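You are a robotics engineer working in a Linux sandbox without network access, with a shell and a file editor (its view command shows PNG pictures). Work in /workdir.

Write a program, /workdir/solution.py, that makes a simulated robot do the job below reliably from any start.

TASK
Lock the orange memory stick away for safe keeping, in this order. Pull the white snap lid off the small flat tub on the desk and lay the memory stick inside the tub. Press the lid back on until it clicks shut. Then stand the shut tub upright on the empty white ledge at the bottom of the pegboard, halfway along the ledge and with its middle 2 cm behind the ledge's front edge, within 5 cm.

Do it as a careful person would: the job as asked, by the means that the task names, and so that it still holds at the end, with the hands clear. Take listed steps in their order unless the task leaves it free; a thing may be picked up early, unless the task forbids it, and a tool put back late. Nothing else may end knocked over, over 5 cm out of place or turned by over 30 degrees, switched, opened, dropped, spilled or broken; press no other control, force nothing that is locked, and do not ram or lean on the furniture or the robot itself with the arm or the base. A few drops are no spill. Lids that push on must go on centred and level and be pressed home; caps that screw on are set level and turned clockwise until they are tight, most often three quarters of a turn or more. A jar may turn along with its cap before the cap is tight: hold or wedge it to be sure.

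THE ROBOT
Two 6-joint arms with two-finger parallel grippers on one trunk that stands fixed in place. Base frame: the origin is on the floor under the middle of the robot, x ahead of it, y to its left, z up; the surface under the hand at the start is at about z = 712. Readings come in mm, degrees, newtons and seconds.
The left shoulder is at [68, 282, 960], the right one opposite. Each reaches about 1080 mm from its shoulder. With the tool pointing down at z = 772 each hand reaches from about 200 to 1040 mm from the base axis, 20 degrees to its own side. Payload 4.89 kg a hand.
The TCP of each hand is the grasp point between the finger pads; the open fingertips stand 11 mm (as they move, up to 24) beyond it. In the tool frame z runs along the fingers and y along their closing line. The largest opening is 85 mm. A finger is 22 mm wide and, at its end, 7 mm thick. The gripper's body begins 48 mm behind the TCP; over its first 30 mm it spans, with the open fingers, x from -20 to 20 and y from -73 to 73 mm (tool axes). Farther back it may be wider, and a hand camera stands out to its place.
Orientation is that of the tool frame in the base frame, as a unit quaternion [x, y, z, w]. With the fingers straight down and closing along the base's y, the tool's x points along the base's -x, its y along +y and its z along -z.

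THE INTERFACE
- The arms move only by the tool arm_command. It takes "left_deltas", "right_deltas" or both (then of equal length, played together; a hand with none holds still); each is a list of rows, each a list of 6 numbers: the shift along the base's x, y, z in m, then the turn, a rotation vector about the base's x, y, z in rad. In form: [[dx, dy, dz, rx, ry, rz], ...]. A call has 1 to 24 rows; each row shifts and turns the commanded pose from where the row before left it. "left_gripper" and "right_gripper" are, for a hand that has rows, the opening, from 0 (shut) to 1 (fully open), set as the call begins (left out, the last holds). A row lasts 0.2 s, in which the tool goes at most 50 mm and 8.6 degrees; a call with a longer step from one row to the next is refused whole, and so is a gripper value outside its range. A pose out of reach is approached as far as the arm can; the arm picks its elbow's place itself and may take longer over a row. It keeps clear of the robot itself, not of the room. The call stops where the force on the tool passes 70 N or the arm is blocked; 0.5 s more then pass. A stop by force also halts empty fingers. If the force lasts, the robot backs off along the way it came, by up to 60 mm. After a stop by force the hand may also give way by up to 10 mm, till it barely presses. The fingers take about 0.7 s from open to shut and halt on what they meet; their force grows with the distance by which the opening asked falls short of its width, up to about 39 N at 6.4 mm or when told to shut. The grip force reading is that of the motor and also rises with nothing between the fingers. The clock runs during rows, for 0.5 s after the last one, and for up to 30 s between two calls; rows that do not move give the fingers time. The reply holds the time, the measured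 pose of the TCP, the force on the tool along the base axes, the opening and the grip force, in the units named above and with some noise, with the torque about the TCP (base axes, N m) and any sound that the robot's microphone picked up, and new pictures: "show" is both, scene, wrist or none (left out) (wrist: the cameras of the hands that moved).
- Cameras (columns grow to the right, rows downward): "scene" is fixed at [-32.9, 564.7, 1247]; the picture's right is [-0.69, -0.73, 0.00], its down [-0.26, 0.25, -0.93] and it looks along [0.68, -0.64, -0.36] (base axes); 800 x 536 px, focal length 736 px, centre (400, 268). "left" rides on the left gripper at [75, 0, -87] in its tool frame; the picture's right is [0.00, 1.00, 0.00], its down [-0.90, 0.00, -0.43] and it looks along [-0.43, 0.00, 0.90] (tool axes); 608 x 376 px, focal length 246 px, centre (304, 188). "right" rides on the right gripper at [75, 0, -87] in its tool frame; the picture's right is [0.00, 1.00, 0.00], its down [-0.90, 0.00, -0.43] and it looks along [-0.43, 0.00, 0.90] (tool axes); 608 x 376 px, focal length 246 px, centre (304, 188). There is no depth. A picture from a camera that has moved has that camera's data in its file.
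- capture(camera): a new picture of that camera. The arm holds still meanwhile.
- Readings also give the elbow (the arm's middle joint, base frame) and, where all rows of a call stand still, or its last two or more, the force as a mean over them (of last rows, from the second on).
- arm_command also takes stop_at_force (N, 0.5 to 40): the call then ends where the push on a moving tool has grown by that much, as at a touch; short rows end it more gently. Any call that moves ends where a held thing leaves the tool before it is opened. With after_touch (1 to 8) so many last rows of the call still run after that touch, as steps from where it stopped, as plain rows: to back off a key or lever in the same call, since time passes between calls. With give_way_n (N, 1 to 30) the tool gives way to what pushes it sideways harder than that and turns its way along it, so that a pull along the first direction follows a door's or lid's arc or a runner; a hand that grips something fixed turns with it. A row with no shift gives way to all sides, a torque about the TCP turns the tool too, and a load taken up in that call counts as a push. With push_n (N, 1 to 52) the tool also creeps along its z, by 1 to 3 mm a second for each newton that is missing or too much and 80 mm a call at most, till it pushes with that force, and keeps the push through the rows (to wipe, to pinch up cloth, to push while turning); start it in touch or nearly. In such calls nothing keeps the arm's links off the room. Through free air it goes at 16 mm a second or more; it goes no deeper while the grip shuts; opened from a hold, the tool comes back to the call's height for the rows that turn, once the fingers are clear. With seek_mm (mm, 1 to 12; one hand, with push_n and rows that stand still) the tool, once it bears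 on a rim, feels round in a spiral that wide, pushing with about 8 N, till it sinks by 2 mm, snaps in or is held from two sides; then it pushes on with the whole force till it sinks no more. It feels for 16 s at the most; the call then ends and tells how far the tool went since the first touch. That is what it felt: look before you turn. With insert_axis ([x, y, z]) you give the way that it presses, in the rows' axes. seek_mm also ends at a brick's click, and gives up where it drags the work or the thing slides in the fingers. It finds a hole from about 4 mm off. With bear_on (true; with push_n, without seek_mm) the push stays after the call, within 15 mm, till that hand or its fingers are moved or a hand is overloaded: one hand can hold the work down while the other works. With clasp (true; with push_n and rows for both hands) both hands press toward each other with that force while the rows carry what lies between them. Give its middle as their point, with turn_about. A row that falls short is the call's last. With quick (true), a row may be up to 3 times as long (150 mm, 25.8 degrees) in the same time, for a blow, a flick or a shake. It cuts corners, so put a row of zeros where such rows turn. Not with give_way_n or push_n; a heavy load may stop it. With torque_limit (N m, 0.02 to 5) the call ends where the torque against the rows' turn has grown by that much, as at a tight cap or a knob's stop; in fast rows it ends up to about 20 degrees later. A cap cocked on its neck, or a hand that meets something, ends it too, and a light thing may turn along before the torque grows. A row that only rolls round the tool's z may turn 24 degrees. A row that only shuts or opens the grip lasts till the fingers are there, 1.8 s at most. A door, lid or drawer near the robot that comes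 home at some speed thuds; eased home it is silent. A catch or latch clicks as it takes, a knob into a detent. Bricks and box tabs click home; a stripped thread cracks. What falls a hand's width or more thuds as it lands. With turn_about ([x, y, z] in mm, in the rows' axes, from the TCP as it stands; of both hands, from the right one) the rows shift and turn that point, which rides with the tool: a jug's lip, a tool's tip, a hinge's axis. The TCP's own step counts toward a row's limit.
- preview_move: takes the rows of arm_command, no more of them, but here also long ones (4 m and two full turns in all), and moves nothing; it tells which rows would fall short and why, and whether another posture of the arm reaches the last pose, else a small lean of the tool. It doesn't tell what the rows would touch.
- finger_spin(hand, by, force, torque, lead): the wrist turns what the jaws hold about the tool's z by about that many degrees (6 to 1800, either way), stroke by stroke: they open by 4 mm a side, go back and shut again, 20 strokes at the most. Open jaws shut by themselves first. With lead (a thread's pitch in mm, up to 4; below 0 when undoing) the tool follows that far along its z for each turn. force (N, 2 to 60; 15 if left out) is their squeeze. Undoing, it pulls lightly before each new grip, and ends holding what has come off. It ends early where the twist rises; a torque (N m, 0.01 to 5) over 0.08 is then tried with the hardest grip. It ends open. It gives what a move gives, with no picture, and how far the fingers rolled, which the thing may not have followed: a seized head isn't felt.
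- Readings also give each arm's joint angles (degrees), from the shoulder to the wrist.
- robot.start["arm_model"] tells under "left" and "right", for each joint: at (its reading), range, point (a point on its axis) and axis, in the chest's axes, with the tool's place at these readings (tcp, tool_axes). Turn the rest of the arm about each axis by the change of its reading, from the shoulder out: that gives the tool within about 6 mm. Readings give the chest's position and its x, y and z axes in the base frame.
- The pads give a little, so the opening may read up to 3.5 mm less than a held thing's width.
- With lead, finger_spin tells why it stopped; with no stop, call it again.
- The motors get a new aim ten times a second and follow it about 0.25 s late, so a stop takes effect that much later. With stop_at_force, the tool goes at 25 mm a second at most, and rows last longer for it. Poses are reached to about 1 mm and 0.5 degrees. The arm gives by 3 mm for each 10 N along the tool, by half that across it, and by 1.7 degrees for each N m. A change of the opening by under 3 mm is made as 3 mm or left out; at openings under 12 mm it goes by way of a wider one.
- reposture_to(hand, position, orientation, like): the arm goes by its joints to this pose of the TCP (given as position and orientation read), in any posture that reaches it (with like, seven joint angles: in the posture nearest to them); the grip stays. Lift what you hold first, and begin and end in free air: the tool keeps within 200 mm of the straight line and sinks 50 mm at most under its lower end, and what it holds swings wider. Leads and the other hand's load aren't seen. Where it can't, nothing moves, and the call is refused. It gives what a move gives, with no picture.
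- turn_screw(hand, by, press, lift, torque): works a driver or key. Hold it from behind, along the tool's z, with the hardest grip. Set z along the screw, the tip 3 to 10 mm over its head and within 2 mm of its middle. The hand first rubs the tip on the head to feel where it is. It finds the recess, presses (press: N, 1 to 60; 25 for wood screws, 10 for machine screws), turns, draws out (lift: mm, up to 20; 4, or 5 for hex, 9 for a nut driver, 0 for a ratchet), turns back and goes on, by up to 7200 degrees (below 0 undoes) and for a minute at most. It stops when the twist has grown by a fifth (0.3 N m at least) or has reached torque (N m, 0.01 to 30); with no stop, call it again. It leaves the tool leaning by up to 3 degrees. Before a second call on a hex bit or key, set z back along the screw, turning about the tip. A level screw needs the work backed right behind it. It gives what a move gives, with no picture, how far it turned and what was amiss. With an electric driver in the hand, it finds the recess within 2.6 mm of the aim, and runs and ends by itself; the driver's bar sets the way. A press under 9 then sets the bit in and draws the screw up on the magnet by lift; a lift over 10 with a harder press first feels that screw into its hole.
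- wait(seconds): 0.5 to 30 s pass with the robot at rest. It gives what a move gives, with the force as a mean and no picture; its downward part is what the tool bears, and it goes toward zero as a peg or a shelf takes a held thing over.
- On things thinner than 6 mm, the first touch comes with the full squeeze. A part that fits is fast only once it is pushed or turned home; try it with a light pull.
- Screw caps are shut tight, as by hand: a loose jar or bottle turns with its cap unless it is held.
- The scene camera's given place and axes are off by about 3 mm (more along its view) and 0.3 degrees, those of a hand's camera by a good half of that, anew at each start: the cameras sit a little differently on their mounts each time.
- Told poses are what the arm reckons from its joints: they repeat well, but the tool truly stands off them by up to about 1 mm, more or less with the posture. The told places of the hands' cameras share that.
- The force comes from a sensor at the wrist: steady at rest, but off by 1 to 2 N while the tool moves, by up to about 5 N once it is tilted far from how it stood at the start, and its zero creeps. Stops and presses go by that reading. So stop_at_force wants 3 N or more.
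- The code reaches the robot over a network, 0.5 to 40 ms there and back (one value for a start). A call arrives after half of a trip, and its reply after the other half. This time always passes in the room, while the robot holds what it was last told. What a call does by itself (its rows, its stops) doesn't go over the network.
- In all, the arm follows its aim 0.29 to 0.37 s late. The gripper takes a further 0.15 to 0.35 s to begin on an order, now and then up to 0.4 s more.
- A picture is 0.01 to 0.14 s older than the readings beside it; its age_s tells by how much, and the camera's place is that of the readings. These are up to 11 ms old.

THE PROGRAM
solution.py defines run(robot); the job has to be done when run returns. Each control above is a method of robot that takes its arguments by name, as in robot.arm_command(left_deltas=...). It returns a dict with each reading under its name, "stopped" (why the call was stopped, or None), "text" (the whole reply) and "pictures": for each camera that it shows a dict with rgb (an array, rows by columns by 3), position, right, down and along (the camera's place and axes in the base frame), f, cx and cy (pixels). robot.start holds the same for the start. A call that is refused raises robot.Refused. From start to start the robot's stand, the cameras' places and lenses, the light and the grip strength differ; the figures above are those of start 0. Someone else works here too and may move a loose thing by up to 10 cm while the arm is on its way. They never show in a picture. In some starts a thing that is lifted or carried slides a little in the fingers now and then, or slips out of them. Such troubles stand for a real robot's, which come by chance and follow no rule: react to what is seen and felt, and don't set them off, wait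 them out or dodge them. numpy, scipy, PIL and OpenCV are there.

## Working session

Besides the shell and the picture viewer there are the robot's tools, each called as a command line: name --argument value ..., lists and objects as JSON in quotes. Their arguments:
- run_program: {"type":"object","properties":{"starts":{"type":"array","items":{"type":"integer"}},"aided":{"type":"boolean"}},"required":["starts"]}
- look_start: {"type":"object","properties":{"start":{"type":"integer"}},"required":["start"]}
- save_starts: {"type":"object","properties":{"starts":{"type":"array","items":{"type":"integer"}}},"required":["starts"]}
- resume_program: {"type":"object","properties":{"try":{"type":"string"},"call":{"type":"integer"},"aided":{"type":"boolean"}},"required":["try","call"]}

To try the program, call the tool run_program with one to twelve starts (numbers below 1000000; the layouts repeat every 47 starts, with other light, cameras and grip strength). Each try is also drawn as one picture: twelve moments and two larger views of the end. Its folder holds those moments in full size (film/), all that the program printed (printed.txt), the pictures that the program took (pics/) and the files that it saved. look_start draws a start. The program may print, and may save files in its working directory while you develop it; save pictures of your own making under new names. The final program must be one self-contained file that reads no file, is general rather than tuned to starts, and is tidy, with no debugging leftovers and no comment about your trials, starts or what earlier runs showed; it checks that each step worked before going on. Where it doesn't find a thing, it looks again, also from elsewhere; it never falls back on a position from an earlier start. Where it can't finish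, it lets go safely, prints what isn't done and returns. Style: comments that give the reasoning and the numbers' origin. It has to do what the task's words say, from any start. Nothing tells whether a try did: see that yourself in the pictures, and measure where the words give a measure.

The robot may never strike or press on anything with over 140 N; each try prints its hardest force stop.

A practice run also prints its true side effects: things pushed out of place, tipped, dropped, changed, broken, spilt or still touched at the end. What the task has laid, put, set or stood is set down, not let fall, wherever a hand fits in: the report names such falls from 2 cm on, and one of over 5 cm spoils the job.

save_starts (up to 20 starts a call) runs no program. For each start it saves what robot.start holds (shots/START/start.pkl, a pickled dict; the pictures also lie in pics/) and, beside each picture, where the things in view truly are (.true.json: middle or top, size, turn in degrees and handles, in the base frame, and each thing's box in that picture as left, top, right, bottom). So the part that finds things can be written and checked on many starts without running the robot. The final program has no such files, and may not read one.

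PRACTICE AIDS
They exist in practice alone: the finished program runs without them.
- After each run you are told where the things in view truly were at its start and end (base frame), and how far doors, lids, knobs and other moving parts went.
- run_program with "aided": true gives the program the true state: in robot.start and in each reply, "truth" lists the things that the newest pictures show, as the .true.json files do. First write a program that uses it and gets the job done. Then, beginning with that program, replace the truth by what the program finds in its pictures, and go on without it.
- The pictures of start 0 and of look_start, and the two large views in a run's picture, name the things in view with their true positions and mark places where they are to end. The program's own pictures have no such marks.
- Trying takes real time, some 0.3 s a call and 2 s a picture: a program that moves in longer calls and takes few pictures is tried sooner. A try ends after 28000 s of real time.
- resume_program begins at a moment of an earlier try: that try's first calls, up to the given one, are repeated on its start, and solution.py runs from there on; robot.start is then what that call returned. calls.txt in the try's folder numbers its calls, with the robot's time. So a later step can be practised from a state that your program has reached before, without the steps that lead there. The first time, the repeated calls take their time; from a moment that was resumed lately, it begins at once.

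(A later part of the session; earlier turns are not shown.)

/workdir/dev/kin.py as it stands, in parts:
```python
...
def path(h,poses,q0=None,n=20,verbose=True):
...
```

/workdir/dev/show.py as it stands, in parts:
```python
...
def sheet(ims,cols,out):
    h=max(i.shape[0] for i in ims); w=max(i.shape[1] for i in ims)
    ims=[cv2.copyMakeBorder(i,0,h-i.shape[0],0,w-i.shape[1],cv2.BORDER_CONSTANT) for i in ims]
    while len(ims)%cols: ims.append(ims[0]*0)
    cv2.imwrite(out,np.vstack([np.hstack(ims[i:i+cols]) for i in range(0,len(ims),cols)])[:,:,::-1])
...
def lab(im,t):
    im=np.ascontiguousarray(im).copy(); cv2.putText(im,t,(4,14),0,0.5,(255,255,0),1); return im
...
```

run_program --starts '[200,201,202,203,204,205,206,207,208,209,210,211]'

```text
start 200: the program ran to its end; ended at 217 s after 150 calls; force stops 0; side effects: none; picture: runs/022_start200/film.png
truly, at the start (base frame, mm): flat clear tub middle [550.0, 100.0, 724.0], turned -90.0 degrees; memory stick middle [480.0, -78.0, 716.0], turned 0.0 degrees; big pegboard ledge top [923.0, 153.0, 916.0], turned -90.0 degrees; coloured pencil middle [910.0, -113.0, 1020.0], turned -167.0 degrees; coloured pencil middle [910.0, -134.0, 1020.0], turned -141.0 degrees; coloured pencil middle [910.0, -151.0, 1020.0], turned -133.0 degrees; sticker pack middle [965.0, 213.0, 1148.0], turned -90.0 degrees; coloured pencil middle [910.0, -170.0, 1020.0], turned -146.0 degrees; coloured pencil middle [917.0, -120.0, 1019.0], turned 117.0 degrees; coloured pencil middle [920.0, -147.0, 1020.0], turned -8.0 degrees; coloured pencil middle [916.0, -178.0, 1019.0], turned -155.0 degrees; coloured pencil middle [924.0, -105.0, 1016.0], turned -135.0 degrees; coloured pencil middle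 [923.0, -164.0, 1017.0], turned 143.0 degrees; jute pouch middle [935.0, -148.0, 1258.0], turned -90.0 degrees; jute pouch middle [935.0, -142.0, 1022.0], turned -90.0 degrees; coloured pencil middle [952.0, -153.0, 1022.0], turned 95.0 degrees
truly, at the end (base frame, mm): flat clear tub middle [926.0, 153.0, 928.0], turned -92.0 degrees; memory stick middle [927.0, 157.0, 925.0], turned 0.0 degrees; big pegboard ledge top [923.0, 153.0, 916.0], turned -90.0 degrees; flat tub lid middle [926.0, 153.0, 948.0], turned -91.0 degrees; sticker pack middle [965.0, 213.0, 1148.0], turned -90.0 degrees; postcard middle [965.0, 59.0, 1222.0], turned -90.0 degrees; coloured pencil middle [917.0, -120.0, 1019.0], turned 117.0 degrees; coloured pencil middle [920.0, -147.0, 1020.0], turned -8.0 degrees; coloured pencil middle [910.0, -151.0, 1020.0], turned -133.0 degrees; jute pouch middle [935.0, -142.0, 1022.0], turned -90.0 degrees; coloured pencil middle [923.0, -164.0, 1017.0], turned 143.0 degrees; coloured pencil middle [910.0, -170.0, 1020.0], turned -146.0 degrees; coloured pencil middle [952.0, -153.0, 1022.0], turned 95.0 degrees; coloured pencil middle [916.0, -178.0, 1019.0], turned -155.0 degrees; drawing compass middle [947.0, 70.0, 1344.0], turned -90.0 degrees
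Done: the stick is in the shut tub, and the tub stands on the ledge.

start 201: the program ran to its end; ended at 222 s after 148 calls; force stops 0; side effects: none; picture: runs/022_start201/film.png
truly, at the start (base frame, mm): flat clear tub middle [550.0, 0.0, 724.0], turned -90.0 degrees; memory stick middle [480.0, -179.0, 716.0], turned 0.0 degrees; big pegboard ledge top [924.0, 53.0, 916.0], turned -90.0 degrees; coloured pencil middle [910.0, -234.0, 1020.0], turned -141.0 degrees; coloured pencil middle [910.0, -251.0, 1020.0], turned -133.0 degrees; coloured pencil middle [910.0, -213.0, 1020.0], turned -167.0 degrees; coloured pencil middle [910.0, -271.0, 1020.0], turned -146.0 degrees; jute pouch middle [935.0, -248.0, 1258.0], turned -90.0 degrees; coloured pencil middle [917.0, -221.0, 1019.0], turned 117.0 degrees; coloured pencil middle [916.0, -278.0, 1019.0], turned -155.0 degrees; coloured pencil middle [920.0, -247.0, 1020.0], turned -8.0 degrees; coloured pencil middle [923.0, -264.0, 1017.0], turned 143.0 degrees; coloured pencil middle [924.0, -206.0, 1016.0], turned -135.0 degrees; jute pouch middle [935.0, -242.0, 1022.0], turned -90.0 degrees; coloured pencil middle [952.0, -253.0, 1022.0], turned 95.0 degrees; coloured pencil middle [954.0, -233.0, 1022.0], turned -10.0 degrees
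truly, at the end (base frame, mm): flat clear tub middle [920.0, 53.0, 928.0], turned -90.0 degrees; memory stick middle [921.0, 59.0, 925.0], turned 0.0 degrees; big pegboard ledge top [924.0, 53.0, 916.0], turned -90.0 degrees; flat tub lid middle [920.0, 53.0, 948.0], turned -90.0 degrees; sticker pack middle [966.0, 113.0, 1148.0], turned -90.0 degrees; postcard middle [965.0, -41.0, 1222.0], turned -90.0 degrees; felt pen middle [912.0, 325.0, 1010.0], turned 56.0 degrees; felt pen middle [927.0, 325.0, 1014.0], turned 152.0 degrees; felt pen middle [929.0, 336.0, 1007.0], turned -165.0 degrees; felt pen middle [912.0, 355.0, 1014.0], turned 50.0 degrees; coloured pencil middle [910.0, -251.0, 1020.0], turned -133.0 degrees; jute pouch middle [935.0, -242.0, 1022.0], turned -90.0 degrees; jute pouch middle [935.0, 357.0, 1022.0], turned -90.0 degrees; felt pen middle [912.0, 370.0, 1014.0], turned -99.0 degrees; coloured pencil middle [923.0, -264.0, 1017.0], turned 143.0 degrees; coloured pencil middle [910.0, -271.0, 1020.0], turned -146.0 degrees
Done: the stick is in the shut tub, and the tub stands on the ledge.

start 202: the program ran to its end; ended at 214 s after 149 calls; force stops 0; side effects: none; picture: runs/022_start202/film.png
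truly, at the start (base frame, mm): flat clear tub middle [550.0, 50.0, 724.0], turned -90.0 degrees; memory stick middle [480.0, -129.0, 716.0], turned 0.0 degrees; big pegboard ledge top [924.0, 103.0, 916.0], turned -90.0 degrees; coloured pencil middle [910.0, -221.0, 1020.0], turned -146.0 degrees; coloured pencil middle [910.0, -201.0, 1020.0], turned -133.0 degrees; coloured pencil middle [910.0, -184.0, 1020.0], turned -141.0 degrees; coloured pencil middle [910.0, -163.0, 1020.0], turned -167.0 degrees; coloured pencil middle [916.0, -228.0, 1019.0], turned -155.0 degrees; coloured pencil middle [917.0, -171.0, 1019.0], turned 117.0 degrees; coloured pencil middle [920.0, -197.0, 1020.0], turned -8.0 degrees; coloured pencil middle [923.0, -214.0, 1017.0], turned 143.0 degrees; coloured pencil middle [924.0, -156.0, 1016.0], turned -135.0 degrees; jute pouch middle [935.0, -198.0, 1258.0], turned -90.0 degrees; jute pouch middle [935.0, -192.0, 1022.0], turned -90.0 degrees; coloured pencil middle [952.0, -203.0, 1022.0], turned 95.0 degrees
truly, at the end (base frame, mm): flat clear tub middle [921.0, 103.0, 928.0], turned -89.0 degrees; memory stick middle [922.0, 107.0, 925.0], turned 3.0 degrees; big pegboard ledge top [924.0, 103.0, 916.0], turned -90.0 degrees; flat tub lid middle [921.0, 103.0, 948.0], turned -89.0 degrees; sticker pack middle [966.0, 163.0, 1148.0], turned -90.0 degrees; coloured pencil middle [910.0, -201.0, 1020.0], turned -133.0 degrees; coloured pencil middle [920.0, -197.0, 1020.0], turned -8.0 degrees; jute pouch middle [935.0, -192.0, 1022.0], turned -90.0 degrees; coloured pencil middle [954.0, -183.0, 1022.0], turned -10.0 degrees; jute pouch middle [935.0, 407.0, 1022.0], turned -90.0 degrees; coloured pencil middle [923.0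, -214.0, 1017.0], turned 143.0 degrees; coloured pencil middle [910.0, -221.0, 1020.0], turned -146.0 degrees; coloured pencil middle [952.0, -203.0, 1022.0], turned 95.0 degrees; coloured pencil middle [916.0, -228.0, 1019.0], turned -155.0 degrees; felt pen middle [914.0, 360.0, 1254.0], turned 61.0 degrees; felt pen middle [918.0, 375.0, 1257.0], turned 56.0 degrees
Done: the stick is in the shut tub, and the tub stands on the ledge.

start 203: the program ran to its end; ended at 223 s after 149 calls; force stops 0; side effects: none; picture: runs/022_start203/film.png
truly, at the start (base frame, mm): flat clear tub middle [550.0, 100.0, 724.0], turned -90.0 degrees; memory stick middle [480.0, -79.0, 716.0], turned 0.0 degrees; big pegboard ledge top [924.0, 153.0, 916.0], turned -90.0 degrees; coloured pencil middle [910.0, -171.0, 1020.0], turned -146.0 degrees; felt pen middle [912.0, 425.0, 1010.0], turned 56.0 degrees; coloured pencil middle [910.0, -151.0, 1020.0], turned -133.0 degrees; flat tub lid middle [550.0, 100.0, 743.0], turned -90.0 degrees; coloured pencil middle [910.0, -134.0, 1020.0], turned -141.0 degrees; coloured pencil middle [916.0, -178.0, 1019.0], turned -155.0 degrees; coloured pencil middle [910.0, -113.0, 1020.0], turned -167.0 degrees; paint brush middle [909.0, -162.0, 1267.0], turned 174.0 degrees; coloured pencil middle [920.0, -147.0, 1020.0], turned -8.0 degrees; sticker pack middle [966.0, 213.0, 1148.0], turned -90.0 degrees; coloured pencil middle [917.0, -121.0, 1019.0], turned 117.0 degrees; felt pen middle [912.0, 455.0, 1014.0], turned 50.0 degrees; felt pen middle [927.0, 425.0, 1014.0], turned 152.0 degrees
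truly, at the end (base frame, mm): flat clear tub middle [923.0, 155.0, 928.0], turned -89.0 degrees; memory stick middle [925.0, 161.0, 925.0], turned 3.0 degrees; big pegboard ledge top [924.0, 153.0, 916.0], turned -90.0 degrees; flat tub lid middle [923.0, 155.0, 948.0], turned -89.0 degrees; sticker pack middle [966.0, 213.0, 1148.0], turned -90.0 degrees; coloured pencil middle [910.0, -113.0, 1020.0], turned -167.0 degrees; coloured pencil middle [924.0, -106.0, 1016.0], turned -135.0 degrees; postcard middle [965.0, 59.0, 1222.0], turned -90.0 degrees; coloured pencil middle [917.0, -121.0, 1019.0], turned 117.0 degrees; coloured pencil middle [910.0, -134.0, 1020.0], turned -141.0 degrees; coloured pencil middle [910.0, -151.0, 1020.0], turned -133.0 degrees; coloured pencil middle [920.0, -147.0, 1020.0], turned -8.0 degrees; jute pouch middle [935.0, -142.0, 1022.0], turned -90.0 degrees; coloured pencil middle [954.0, -133.0, 1022.0], turned -10.0 degrees; jute pouch middle [935.0, 457.0, 1022.0], turned -90.0 degrees; coloured pencil middle [923.0, -164.0, 1017.0], turned 143.0 degrees
Done: the stick is in the shut tub, and the tub stands on the ledge.

start 204: the program ran to its end; ended at 211 s after 150 calls; force stops 0; side effects: none; picture: runs/022_start204/film.png
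truly, at the start (base frame, mm): flat clear tub middle [550.0, 0.0, 724.0], turned -90.0 degrees; memory stick middle [480.0, -179.0, 716.0], turned 0.0 degrees; big pegboard ledge top [924.0, 53.0, 916.0], turned -90.0 degrees; felt pen middle [912.0, 325.0, 1010.0], turned 56.0 degrees; coloured pencil middle [910.0, -213.0, 1020.0], turned -167.0 degrees; coloured pencil middle [910.0, -234.0, 1020.0], turned -141.0 degrees; felt pen middle [912.0, 355.0, 1014.0], turned 50.0 degrees; coloured pencil middle [910.0, -251.0, 1020.0], turned -133.0 degrees; coloured pencil middle [910.0, -271.0, 1020.0], turned -146.0 degrees; felt pen middle [927.0, 325.0, 1014.0], turned 152.0 degrees; felt pen middle [912.0, 370.0, 1014.0], turned -99.0 degrees; coloured pencil middle [917.0, -221.0, 1019.0], turned 117.0 degrees; coloured pencil middle [920.0, -247.0, 1020.0], turned -8.0 degrees; felt pen middle [925.0, 351.0, 1010.0], turned -103.0 degrees; felt pen middle [929.0, 336.0, 1007.0], turned -165.0 degrees; coloured pencil middle [916.0, -278.0, 1019.0], turned -155.0 degrees
truly, at the end (base frame, mm): flat clear tub middle [921.0, 52.0, 928.0], turned -90.0 degrees; memory stick middle [924.0, 58.0, 925.0], turned 2.0 degrees; big pegboard ledge top [924.0, 53.0, 916.0], turned -90.0 degrees; flat tub lid middle [921.0, 52.0, 948.0], turned -90.0 degrees; sticker pack middle [966.0, 113.0, 1148.0], turned -90.0 degrees; coloured pencil middle [910.0, -213.0, 1020.0], turned -167.0 degrees; coloured pencil middle [924.0, -206.0, 1016.0], turned -135.0 degrees; postcard middle [965.0, -41.0, 1222.0], turned -90.0 degrees; felt pen middle [912.0, 325.0, 1010.0], turned 56.0 degrees; coloured pencil middle [917.0, -221.0, 1019.0], turned 117.0 degrees; felt pen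 middle [927.0, 325.0, 1014.0], turned 152.0 degrees; coloured pencil middle [910.0, -234.0, 1020.0], turned -141.0 degrees; felt pen middle [929.0, 336.0, 1007.0], turned -165.0 degrees; felt pen middle [912.0, 355.0, 1014.0], turned 50.0 degrees; coloured pencil middle [910.0, -251.0, 1020.0], turned -133.0 degrees; coloured pencil middle [920.0, -247.0, 1020.0], turned -8.0 degrees
truly, parts that move: lower sixth clear drawer slides from 0 (shut) to 45 (open) mm: -0 at the start, -0 to -0 on the way, -0 at the end
Done: the stick is in the shut tub, and the tub stands on the ledge.

start 205: the program ran to its end; ended at 213 s after 151 calls; force stops 0; side effects: none; picture: runs/022_start205/film.png
truly, at the start (base frame, mm): flat clear tub middle [550.0, 50.0, 724.0], turned -90.0 degrees; memory stick middle [480.0, -129.0, 716.0], turned 0.0 degrees; big pegboard ledge top [924.0, 103.0, 916.0], turned -90.0 degrees; felt pen middle [912.0, 375.0, 1010.0], turned 56.0 degrees; felt pen middle [912.0, 405.0, 1014.0], turned 50.0 degrees; felt pen middle [912.0, 420.0, 1014.0], turned -99.0 degrees; felt pen middle [927.0, 375.0, 1014.0], turned 152.0 degrees; felt pen middle [913.0, 436.0, 1010.0], turned -100.0 degrees; felt pen middle [914.0, 360.0, 1254.0], turned 61.0 degrees; felt pen middle [929.0, 386.0, 1007.0], turned -165.0 degrees; felt pen middle [913.0, 386.0, 1254.0], turned 53.0 degrees; felt pen middle [918.0, 375.0, 1257.0], turned 56.0 degrees; felt pen middle [912.0, 401.0, 1258.0], turned 149.0 degrees; felt pen middle [911.0, 429.0, 1258.0], turned -163.0 degrees; felt pen middle [919.0, 415.0, 1257.0], turned 60.0 degrees; jute pouch middle [935.0, 396.0, 1266.0], turned -90.0 degrees
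truly, at the end (base frame, mm): flat clear tub middle [923.0, 102.0, 928.0], turned -93.0 degrees; memory stick middle [926.0, 108.0, 925.0], turned 3.0 degrees; big pegboard ledge top [924.0, 103.0, 916.0], turned -90.0 degrees; flat tub lid middle [923.0, 102.0, 948.0], turned -92.0 degrees; sticker pack middle [966.0, 163.0, 1148.0], turned -90.0 degrees; felt pen middle [912.0, 375.0, 1010.0], turned 56.0 degrees; felt pen middle [929.0, 386.0, 1007.0], turned -165.0 degrees; felt pen middle [912.0, 405.0, 1014.0], turned 50.0 degrees; jute pouch middle [935.0, -192.0, 1022.0], turned -90.0 degrees; coloured pencil middle [954.0, -183.0, 1022.0], turned -10.0 degrees; jute pouch middle [935.0, 407.0, 1022.0], turned -90.0 degrees; felt pen middle [912.0, 420.0, 1014.0], turned -99.0 degrees; coloured pencil middle [910.0, -221.0, 1020.0], turned -146.0 degrees; coloured pencil middle [952.0, -203.0, 1022.0], turned 95.0 degrees; felt pen middle [913.0, 436.0, 1010.0], turned -100.0 degrees; coloured pencil middle [916.0, -228.0, 1019.0], turned -155.0 degrees
Done: the stick is in the shut tub, and the tub stands on the ledge.

start 206: the program ran to its end; ended at 223 s after 158 calls; force stops 0; side effects: none; picture: runs/022_start206/film.png
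truly, at the start (base frame, mm): flat clear tub middle [550.0, 100.0, 724.0], turned -90.0 degrees; memory stick middle [480.0, -79.0, 716.0], turned 0.0 degrees; big pegboard ledge top [924.0, 153.0, 916.0], turned -90.0 degrees; coloured pencil middle [910.0, -171.0, 1020.0], turned -146.0 degrees; coloured pencil middle [910.0, -151.0, 1020.0], turned -133.0 degrees; coloured pencil middle [910.0, -134.0, 1020.0], turned -141.0 degrees; coloured pencil middle [916.0, -178.0, 1019.0], turned -155.0 degrees; coloured pencil middle [910.0, -113.0, 1020.0], turned -167.0 degrees; coloured pencil middle [920.0, -147.0, 1020.0], turned -8.0 degrees; coloured pencil middle [917.0, -121.0, 1019.0], turned 117.0 degrees; coloured pencil middle [923.0, -164.0, 1017.0], turned 143.0 degrees; coloured pencil middle [924.0, -106.0, 1016.0], turned -135.0 degrees; jute pouch middle [935.0, -148.0, 1258.0], turned -90.0 degrees; jute pouch middle [935.0, -142.0, 1022.0], turned -90.0 degrees; coloured pencil middle [952.0, -153.0, 1022.0], turned 95.0 degrees; coloured pencil middle [954.0, -133.0, 1022.0], turned -10.0 degrees
truly, at the end (base frame, mm): big pegboard ledge top [924.0, 153.0, 916.0], turned -90.0 degrees; flat tub lid middle [921.0, 153.0, 948.0], turned -91.0 degrees
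truly, parts that move: middle desk unit third drawer slides from 0 (shut) to 313 (open) mm: 0 at the start, 0 to 0 on the way, 0 at the end
Setback: the fingers met something beside the stick.
Done: the stick is in the shut tub, and the tub stands on the ledge.

start 207: the program ran to its end; ended at 225 s after 151 calls; force stops 0; side effects: none; picture: runs/022_start207/film.png
truly, at the start (base frame, mm): flat clear tub middle [550.0, 0.0, 724.0], turned -90.0 degrees; memory stick middle [480.0, -179.0, 716.0], turned 0.0 degrees; big pegboard ledge top [924.0, 53.0, 916.0], turned -90.0 degrees; paint brush middle [909.0, -218.0, 1267.0], turned -66.0 degrees; paint brush middle [914.0, -226.0, 1265.0], turned 173.0 degrees; paint brush middle [912.0, -209.0, 1282.0], turned -132.0 degrees; paint brush middle [926.0, -214.0, 1270.0], turned -123.0 degrees; coloured pencil middle [910.0, -213.0, 1020.0], turned -167.0 degrees; coloured pencil middle [910.0, -234.0, 1020.0], turned -141.0 degrees; jute pouch middle [935.0, -248.0, 1258.0], turned -90.0 degrees; coloured pencil middle [910.0, -251.0, 1020.0], turned -133.0 degrees; coloured pencil middle [910.0, -271.0, 1020.0], turned -146.0 degrees; coloured pencil middle [917.0, -221.0, 1019.0], turned 117.0 degrees; coloured pencil middle [920.0, -247.0, 1020.0], turned -8.0 degrees; coloured pencil middle [916.0, -278.0, 1019.0], turned -155.0 degrees; coloured pencil middle [924.0, -206.0, 1016.0], turned -135.0 degrees
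truly, at the end (base frame, mm): flat clear tub middle [922.0, 53.0, 928.0], turned -91.0 degrees; memory stick middle [924.0, 60.0, 925.0], turned 0.0 degrees; big pegboard ledge top [924.0, 53.0, 916.0], turned -90.0 degrees; flat tub lid middle [922.0, 53.0, 948.0], turned -90.0 degrees; sticker pack middle [966.0, 113.0, 1148.0], turned -90.0 degrees; postcard middle [965.0, -41.0, 1222.0], turned -90.0 degrees; coloured pencil middle [917.0, -221.0, 1019.0], turned 117.0 degrees; coloured pencil middle [910.0, -251.0, 1020.0], turned -133.0 degrees; jute pouch middle [935.0, -242.0, 1022.0], turned -90.0 degrees; coloured pencil middle [916.0, -278.0, 1019.0], turned -155.0 degrees; drawing compass middle [947.0, -30.0, 1344.0], turned -90.0 degrees
Done: the stick is in the shut tub, and the tub stands on the ledge.

start 208: the program ran to its end; ended at 211 s after 148 calls; force stops 0; side effects: none; picture: runs/022_start208/film.png
truly, at the start (base frame, mm): flat clear tub middle [550.0, 50.0, 724.0], turned -90.0 degrees; memory stick middle [480.0, -128.0, 716.0], turned 0.0 degrees; big pegboard ledge top [923.0, 103.0, 916.0], turned -90.0 degrees; felt pen middle [912.0, 376.0, 1010.0], turned 56.0 degrees; felt pen middle [912.0, 405.0, 1014.0], turned 50.0 degrees; felt pen middle [927.0, 375.0, 1014.0], turned 152.0 degrees; felt pen middle [929.0, 387.0, 1007.0], turned -165.0 degrees; jute pouch middle [935.0, 397.0, 1266.0], turned -90.0 degrees; jute pouch middle [935.0, 407.0, 1022.0], turned -90.0 degrees; sticker pack middle [965.0, 163.0, 1148.0], turned -90.0 degrees; spotted washi tape middle [420.0, 250.0, 719.0], turned -90.0 degrees
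truly, at the end (base frame, mm): big pegboard ledge top [923.0, 103.0, 916.0], turned -90.0 degrees; flat tub lid middle [923.0, 104.0, 948.0], turned -91.0 degrees; postcard middle [965.0, 9.0, 1222.0], turned -90.0 degrees; drawing compass middle [947.0, 20.0, 1344.0], turned -90.0 degrees; jute pouch middle [935.0, 397.0, 1266.0], turned -90.0 degrees
truly, parts that move: middle desk unit top drawer slides from 0 (shut) to 313 (open) mm: 0 at the start, 0 to 0 on the way, 0 at the end
Done: the stick is in the shut tub, and the tub stands on the ledge.

start 209: the program ran to its end; ended at 214 s after 148 calls; force stops 0; side effects: none; picture: runs/022_start209/film.png
truly, at the start (base frame, mm): flat clear tub middle [550.0, 100.0, 724.0], turned -90.0 degrees; memory stick middle [480.0, -78.0, 716.0], turned 0.0 degrees; big pegboard ledge top [923.0, 153.0, 916.0], turned -90.0 degrees; felt pen middle [912.0, 426.0, 1010.0], turned 56.0 degrees; felt pen middle [914.0, 410.0, 1254.0], turned 61.0 degrees; sticker pack middle [965.0, 213.0, 1148.0], turned -90.0 degrees; felt pen middle [927.0, 425.0, 1014.0], turned 152.0 degrees; felt pen middle [912.0, 455.0, 1014.0], turned 50.0 degrees; felt pen middle [913.0, 437.0, 1254.0], turned 53.0 degrees; felt pen middle [912.0, 470.0, 1014.0], turned -99.0 degrees; felt pen middle [929.0, 437.0, 1007.0], turned -165.0 degrees; felt pen middle [913.0, 486.0, 1010.0], turned -100.0 degrees; jute pouch middle [935.0, 447.0, 1266.0], turned -90.0 degrees; jute pouch middle [935.0, 457.0, 1022.0], turned -90.0 degrees; flat tub lid middle [550.0, 100.0, 743.0], turned -90.0 degrees; postcard middle [965.0, 59.0, 1222.0], turned -90.0 degrees
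truly, at the end (base frame, mm): flat clear tub middle [920.0, 153.0, 928.0], turned -90.0 degrees; memory stick middle [922.0, 160.0, 925.0], turned 0.0 degrees; big pegboard ledge top [923.0, 153.0, 916.0], turned -90.0 degrees; flat tub lid middle [920.0, 153.0, 948.0], turned -90.0 degrees; sticker pack middle [965.0, 213.0, 1148.0], turned -90.0 degrees; coloured pencil middle [910.0, -113.0, 1020.0], turned -167.0 degrees; coloured pencil middle [924.0, -105.0, 1016.0], turned -135.0 degrees; postcard middle [965.0, 59.0, 1222.0], turned -90.0 degrees; felt pen middle [912.0, 426.0, 1010.0], turned 56.0 degrees; coloured pencil middle [917.0, -120.0, 1019.0], turned 117.0 degrees; coloured pencil middle [910.0, -134.0, 1020.0], turned -141.0 degrees; felt pen middle [929.0, 437.0, 1007.0], turned -165.0 degrees; felt pen middle [912.0, 455.0, 1014.0], turned 50.0 degrees; coloured pencil middle [910.0, -151.0, 1020.0], turned -133.0 degrees; coloured pencil middle [920.0, -147.0, 1020.0], turned -8.0 degrees; jute pouch middle [935.0, -142.0, 1022.0], turned -90.0 degrees
Done: the stick is in the shut tub, and the tub stands on the ledge.

start 210: the program ran to its end; ended at 219 s after 148 calls; force stops 0; side effects: none; picture: runs/022_start210/film.png
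truly, at the start (base frame, mm): flat clear tub middle [550.0, 0.0, 724.0], turned -90.0 degrees; memory stick middle [480.0, -179.0, 716.0], turned 0.0 degrees; big pegboard ledge top [924.0, 53.0, 916.0], turned -90.0 degrees; paint brush middle [909.0, -262.0, 1267.0], turned 174.0 degrees; paint brush middle [909.0, -278.0, 1267.0], turned 146.0 degrees; paint brush middle [914.0, -254.0, 1265.0], turned 18.0 degrees; coloured pencil middle [910.0, -234.0, 1020.0], turned -141.0 degrees; coloured pencil middle [910.0, -251.0, 1020.0], turned -133.0 degrees; coloured pencil middle [910.0, -213.0, 1020.0], turned -167.0 degrees; coloured pencil middle [910.0, -271.0, 1020.0], turned -146.0 degrees; paint brush middle [926.0, -214.0, 1270.0], turned -123.0 degrees; coloured pencil middle [916.0, -278.0, 1019.0], turned -155.0 degrees; coloured pencil middle [917.0, -221.0, 1019.0], turned 117.0 degrees; paint brush middle [926.0, -286.0, 1264.0], turned -114.0 degrees; jute pouch middle [935.0, -248.0, 1258.0], turned -90.0 degrees; coloured pencil middle [920.0, -247.0, 1020.0], turned -8.0 degrees
truly, at the end (base frame, mm): flat clear tub middle [926.0, 52.0, 928.0], turned -88.0 degrees; memory stick middle [930.0, 60.0, 925.0], turned 1.0 degrees; big pegboard ledge top [924.0, 53.0, 916.0], turned -90.0 degrees; flat tub lid middle [926.0, 52.0, 948.0], turned -87.0 degrees; sticker pack middle [966.0, 113.0, 1148.0], turned -90.0 degrees; coloured pencil middle [910.0, -213.0, 1020.0], turned -167.0 degrees; coloured pencil middle [924.0, -206.0, 1016.0], turned -135.0 degrees; postcard middle [965.0, -41.0, 1222.0], turned -90.0 degrees; coloured pencil middle [917.0, -221.0, 1019.0], turned 117.0 degrees; coloured pencil middle [910.0, -234.0, 1020.0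], turned -141.0 degrees; coloured pencil middle [910.0, -251.0, 1020.0], turned -133.0 degrees; coloured pencil middle [920.0, -247.0, 1020.0], turned -8.0 degrees; jute pouch middle [935.0, -242.0, 1022.0], turned -90.0 degrees; coloured pencil middle [954.0, -233.0, 1022.0], turned -10.0 degrees; coloured pencil middle [923.0, -264.0, 1017.0], turned 143.0 degrees; coloured pencil middle [910.0, -271.0, 1020.0], turned -146.0 degrees
Done: the stick is in the shut tub, and the tub stands on the ledge.

start 211: the program ran to its end; ended at 225 s after 149 calls; force stops 0; side effects: none; picture: runs/022_start211/film.png
truly, at the start (base frame, mm): flat clear tub middle [550.0, 50.0, 724.0], turned -90.0 degrees; memory stick middle [480.0, -128.0, 716.0], turned 0.0 degrees; big pegboard ledge top [923.0, 103.0, 916.0], turned -90.0 degrees; jute pouch middle [935.0, 407.0, 1022.0], turned -90.0 degrees; coloured pencil middle [910.0, -163.0, 1020.0], turned -167.0 degrees; coloured pencil middle [910.0, -184.0, 1020.0], turned -141.0 degrees; coloured pencil middle [910.0, -201.0, 1020.0], turned -133.0 degrees; coloured pencil middle [910.0, -220.0, 1020.0], turned -146.0 degrees; coloured pencil middle [917.0, -170.0, 1019.0], turned 117.0 degrees; coloured pencil middle [916.0, -228.0, 1019.0], turned -155.0 degrees; coloured pencil middle [920.0, -197.0, 1020.0], turned -8.0 degrees; jute pouch middle [935.0, -198.0, 1258.0], turned -90.0 degrees; coloured pencil middle [924.0, -155.0, 1016.0], turned -135.0 degrees; coloured pencil middle [923.0, -214.0, 1017.0], turned 143.0 degrees; sticker pack middle [965.0, 163.0, 1148.0], turned -90.0 degrees; jute pouch middle [935.0, -192.0, 1022.0], turned -90.0 degrees
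truly, at the end (base frame, mm): flat clear tub middle [920.0, 103.0, 928.0], turned -90.0 degrees; memory stick middle [922.0, 111.0, 925.0], turned 4.0 degrees; big pegboard ledge top [923.0, 103.0, 916.0], turned -90.0 degrees; flat tub lid middle [920.0, 103.0, 948.0], turned -91.0 degrees; sticker pack middle [965.0, 163.0, 1148.0], turned -90.0 degrees; postcard middle [965.0, 9.0, 1222.0], turned -90.0 degrees; coloured pencil middle [910.0, -201.0, 1020.0], turned -133.0 degrees; jute pouch middle [935.0, -192.0, 1022.0], turned -90.0 degrees; coloured pencil middle [923.0, -214.0, 1017.0], turned 143.0 degrees; coloured pencil middle [910.0, -220.0, 1020.0], turned -146.0 degrees; coloured pencil middle [916.0, -228.0, 1019.0], turned -155.0 degrees
Done: the stick is in the shut tub, and the tub stands on the ledge.
```

```bash
cd /workdir; ls runs/022_start206 runs/022_start206/pics | tail -45 | tr '\n' ' '; echo; grep -n -i -E "snap|pop|thud" runs/022_start206/calls.txt runs/022_start208/calls.txt | cut -c1-220; python3 - <<'EOF'
import glob,sys,cv2; sys.path.insert(0,'/workdir/dev')
from show import sheet,lab
ims=[]
for r in ('022_start206','022_start208'):
    P=sorted(glob.glob(f'/workdir/runs/{r}/pics/*left*.png')+glob.glob(f'/workdir/runs/{r}/pics/*left*.jpg'))
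    for i in (-10,-5,-1): ims.append(lab(cv2.imread(P[i])[:,:,::-1],r+' '+P[i].split('/')[-1]))
sheet(ims,3,'/workdir/v.png')
EOF
```

```text
047_left.png 051_left.json 051_left.png 085_left.json 085_left.png 088_left.json 088_left.png 090_left.json 090_left.png 093_left.json 093_left.png 100_left.json 100_left.png 102_left.json 102_left.png 105_left.json 105_left.png 107_left.json 107_left.png 110_left.json 110_left.png 115_left.json 115_left.png 122_left.json 122_left.png 124_left.json 124_left.png 127_left.json 127_left.png 130_left.json 130_left.png 135_left.json 135_left.png 136_left.json 136_left.png 138_left.json 138_left.png 152_left.json 152_left.png 157_left.json 157_left.png 160_left.json 160_left.png 164_left.json 164_left.png 
```

View /workdir/v.png

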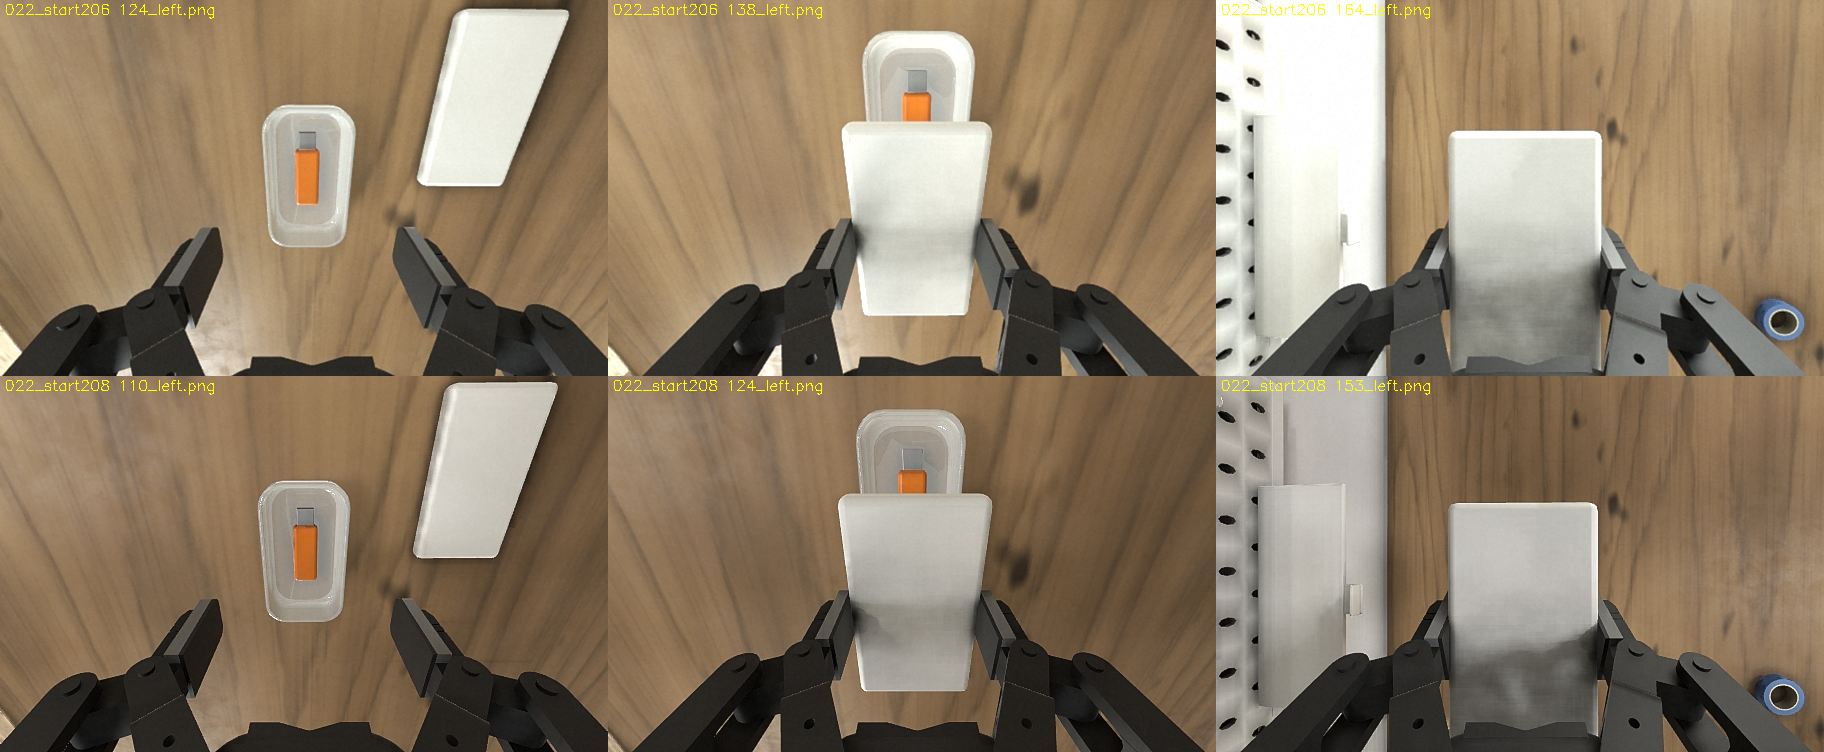

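View /workdir/runs/022_start206/film.png

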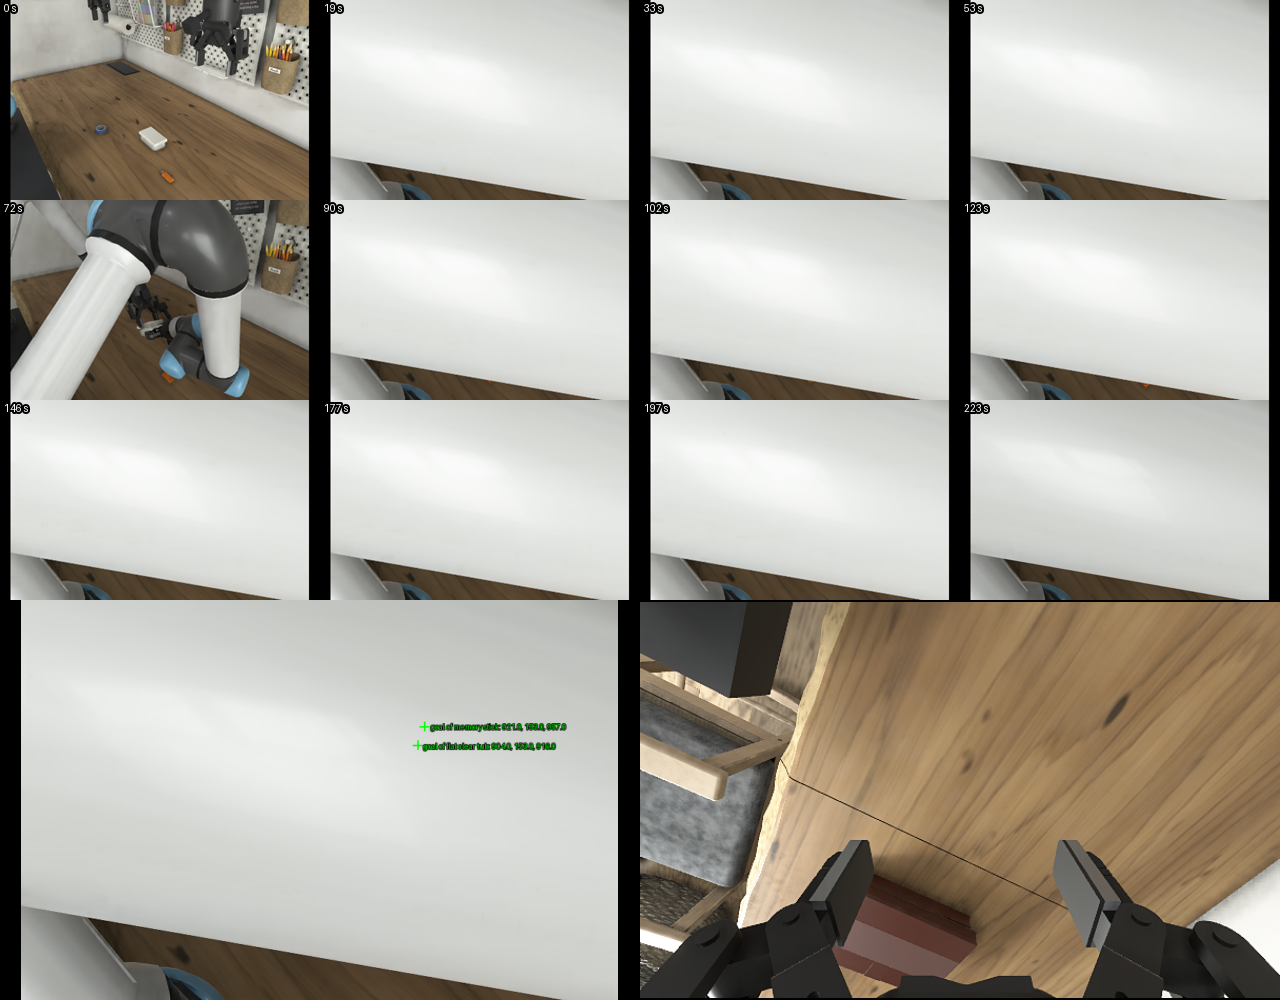

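```bash
cd /workdir && md5sum solution.py dev/main.py && python3 -m py_compile solution.py && wc -l solution.py && grep -n -i -E "truth|open\(|pickle|imwrite|\.save\(|debug|trial|start [0-9]" solution.py; ls; sed -n 1,200p solution.py
```

```text
81638afed11a6c0b5d04f38262c6a634  solution.py
81638afed11a6c0b5d04f38262c6a634  dev/main.py
1022 solution.py
__pycache__
dev
m_scene.png
mont.py
pics
runs
shots
solution.py
start0
summ.py
v.png
"""Shut the orange memory stick in the snap-lid tub and stand the tub on the pegboard's ledge.

The left hand does the work and, with its camera, all the looking.  The right hand only holds
the tub while the lid is pulled off.  Between the steps everything lies on the desk, so the
remedy for a thing that has slipped or was moved is always the same: put down what is held,
look again and repeat the step.

Lengths are in mm, angles in degrees, forces in N and places in the base frame.
"""
import math
from collections import namedtuple

import cv2
import numpy as np
from scipy.optimize import least_squares
from scipy.spatial.transform import Rotation

# The robot's figures, from its description.
DESK_ABOUT = 712.0                      # height of the desk until it has been touched
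FULL_OPENING = 85.0
CAMERA = np.array([75.0, 0.0, -87.0])   # the hand camera's place in the tool frame
CAMERA_LEAN = 25.0                      # a tool tilted this far has its camera looking down
STIFFEST_FIT = 45.0                     # the most that a push fit takes to go on or come off
STILL = [0.0] * 6

# The things' sizes (length, width, height), as measured in pictures and between the jaws.
LID_SIZE = (111.0, 62.0, 13.0)
TUB_SIZE = (106.0, 60.0, 24.0)
SHUT_HEIGHT = 38.0                      # the tub with its lid home
LID_ON_DESK = LID_SIZE[2] / 2           # height of the lid's middle when it lies by itself
LID_ON_TUB = SHUT_HEIGHT - LID_SIZE[2] / 2
TUB_FLOOR = 4.0
STICK_THICKNESS = 9.0

HOVER = 95.0    # TCP height for close looks: 0.7 mm a pixel, and a tub fills a third of the view
CARRY = 85.0    # TCP height with the lid or tub in hand: it clears whatever lies on the desk
SETBACKS = 14   # the job is given up once so many steps have gone wrong in all,
REPEATS = 4     # or so many in a row in the same way


class Trouble(Exception):
    """A step did not go as planned."""


# ---------------------------------------------------------------------------------- geometry

def turn(axis, degrees):
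    return Rotation.from_euler(axis, degrees, degrees=True).as_matrix()


def up(height):
    return np.array([0.0, 0.0, height])


def aim(heading, tilt=0.0):
    """Tool pointing down, camera side toward `heading`, fingers swung that way by `tilt`."""
    return turn('z', heading) @ np.diag([1.0, -1.0, -1.0]) @ turn('y', tilt)


def heading_of(rot, lowest=45.0):
    """Direction of a thing's length, as the one of its two headings from `lowest` on.

    The left wrist can roll to headings from about 10 to 300.
    """
    return lowest + (math.degrees(math.atan2(rot[1, 0], rot[0, 0])) - lowest) % 180


def angle_between(rot_a, rot_b):
    return math.degrees(Rotation.from_matrix(rot_a @ rot_b.T).magnitude())


def fingertips(opening):
    """How far the fingertips stand beyond the TCP: they swing forward as they shut."""
    return float(np.interp(opening, [18, 62, 85], [24.5, 18.5, 11.0]))


def ring(length, width, radius, z):
    """Points round a level rectangle with rounded corners."""
    arc = np.radians(np.linspace(0, 90, 6))
    corner = np.c_[length / 2 - radius * (1 - np.cos(arc)),
                   width / 2 - radius * (1 - np.sin(arc)), np.full(6, z)]
    return np.vstack([corner * [i, j, 1] for i in (1, -1) for j in (1, -1)])


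def block(length, width, height, radius):
    """Points on a box with rounded edges."""
    return np.vstack([ring(length - 2 * inset, width - 2 * inset, radius - inset, side * z)
                      for inset, z in ((0, height / 2 - radius), (radius, height / 2),
                                       (0.3 * radius, height / 2 - 0.3 * radius))
                      for side in (1, -1)])


# Each shape is a list of convex parts about its middle; the shut tub's middle is its lid's.
LID = block(*LID_SIZE, 4.0)
TUB = np.vstack([ring(TUB_SIZE[0], 59.2, 15, 12), ring(103, 53.5, 11, -12)])
SHAPES = {'lid': [LID], 'tub': [TUB], 'shut tub': [LID, TUB + up(12 - LID_ON_TUB)],
          'stick': [block(75, 18, STICK_THICKNESS, 2.0)]}     # its plug may be at either end

# Ways in which a fit may move a thing: 0-2 shift along, 3-5 turn about its own x, y, z.
ON_DESK, LEVEL, IN_JAWS = [0, 1, 5], [0, 1, 2, 5], [0, 1, 2, 4, 5]


class Thing(namedtuple('Thing', 'kind centre rot cover')):
    """A thing's pose, and the share of its outline that the picture bears out."""

    @property
    def tilt(self):
        return math.degrees(math.acos(min(abs(self.rot[2, 2]), 1.0)))

    def parts(self):
        return [part @ self.rot.T + self.centre for part in SHAPES[self.kind]]

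    def footprint(self):
        return cv2.convexHull(np.vstack(self.parts())[:, :2].astype(np.float32))

    def moved(self, ways, amounts):
        change = np.zeros(6)
        change[ways] = amounts
        spin = Rotation.from_rotvec(np.radians(change[3:])).as_matrix()
        return self._replace(centre=self.centre + self.rot @ change[:3], rot=self.rot @ spin)


# ------------------------------------------------------------------------------------ seeing

def square(size):
    return np.ones((size, size), np.uint8)


class View:
    """A picture from the hand camera, split by colour into wood, pale and orange."""

    def __init__(self, picture, hand, optics, load=None):
        self.told = (np.array(picture['position'], float),
                     np.array([picture['right'], picture['down'], picture['along']], float))
        self.tool = hand.rot
        self.correct(optics)
        self.focal = picture['f']
        self.middle = np.array([picture['cx'], picture['cy']]) - 0.5

        # The tone, log(blue / red), is taken relative to the wood's, which removes shading and
        # colour cast alike: the lid then has 0.45, the milky tub 0.35, the stick -0.6 or less.
        rgb = cv2.GaussianBlur(np.asarray(picture['rgb'], np.float32), (0, 0), 0.8) + 4
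        light, tone = rgb.mean(axis=2), np.log(rgb[..., 2] / rgb[..., 0])
        lit = light > 0.45 * np.percentile(light, 70)
        wood = lit & (abs(tone - np.percentile(tone[lit], 25)) < 0.08)
        self.tone = tone - np.median(tone[wood])

        # The gripper is dark grey but for its light pads, whose places are known.
        covered = np.zeros(tone.shape, np.uint8)
        pad = np.array([[x, hand.width / 2 + y, fingertips(hand.width) - z]
                        for x in (-11, 11) for y in (0, 8) for z in (0, 38)])
        pads = [hand.pos + (pad * [1, side, 1]) @ hand.rot.T for side in (1, -1)]
        for part in pads + (load.parts() if load else []):
            cv2.fillConvexPoly(covered, self.hull(part).round().astype(np.int32), 1)
        dark = ((light < 0.8 * np.median(light[wood])) & (self.tone > 0.12)).astype(np.uint8)
        patches = cv2.connectedComponents(cv2.morphologyEx(dark, cv2.MORPH_OPEN, square(5)))[1]
        gripper = (patches > 0) & np.isin(patches, patches[-1])     # it reaches the bottom row
        self.hidden = (cv2.dilate(gripper.astype(np.uint8), square(3))
                       | cv2.dilate(covered, square(9)))

        # An outline that runs along something hidden, or along the frame, is no true edge.  Nor
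        # is the fringe of a glare, where the tone steps by under 0.1; a thing's steps by over 0.2.
        self.cut = cv2.dilate(self.hidden, square(7)) > 0
        self.cut[:2] = self.cut[-2:] = self.cut[:, :2] = self.cut[:, -2:] = True
        self.edge = ~self.cut & (cv2.morphologyEx(self.tone, cv2.MORPH_GRADIENT, square(5)) > 0.15)

    def correct(self, optics):
        """Apply the camera's shift and turn on its mount, and the pixels that blur adds."""
        place, axes = self.told
        self.place = place + self.tool @ optics[:3]
        self.axes = axes @ Rotation.from_rotvec(self.tool @ np.radians(optics[3:6])).as_matrix().T
        self.blur = optics[6]

    def project(self, points):
        local = (points - self.place) @ self.axes.T
        return self.middle + self.focal * local[..., :2] / np.maximum(local[..., 2:], 1.0)

    def ground(self, pixels, height):
        """x and y of the points at this height that the pixels show."""
        rays = np.c_[(pixels - self.middle) / self.focal, np.ones(len(pixels))] @ self.axes
        reach = (height - self.place[2]) / np.minimum(rays[:, 2], -0.05)
        return (self.place + rays * reach[:, None])[:, :2].astype(np.float32)

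    def hull(self, points):
        pixels = self.project(points)
        return pixels[cv2.convexHull(pixels.astype(np.float32), returnPoints=False)[:, 0]]

    def outside(self, pixels, thing):
        """How many pixels each point lies outside the thing's silhouette (below 0: inside)."""
        distances = []
        for part in thing.parts():
            hull = self.hull(part)
            along = np.roll(hull, -1, axis=0) - hull
            normals = np.c_[along[:, 1], -along[:, 0]] / (np.hypot(*along.T)[:, None] + 1e-9)
            distances.append((pixels @ normals.T - (hull * normals).sum(axis=1)).max(axis=1))
        return np.min(distances, axis=0) - self.blur

    def cover(self, pixels, thing):
        """Share of the thing's outline, as far as it can be seen, that has edge pixels on it."""
        hull = self.hull(np.vstack(thing.parts())).round().astype(np.int32)
```

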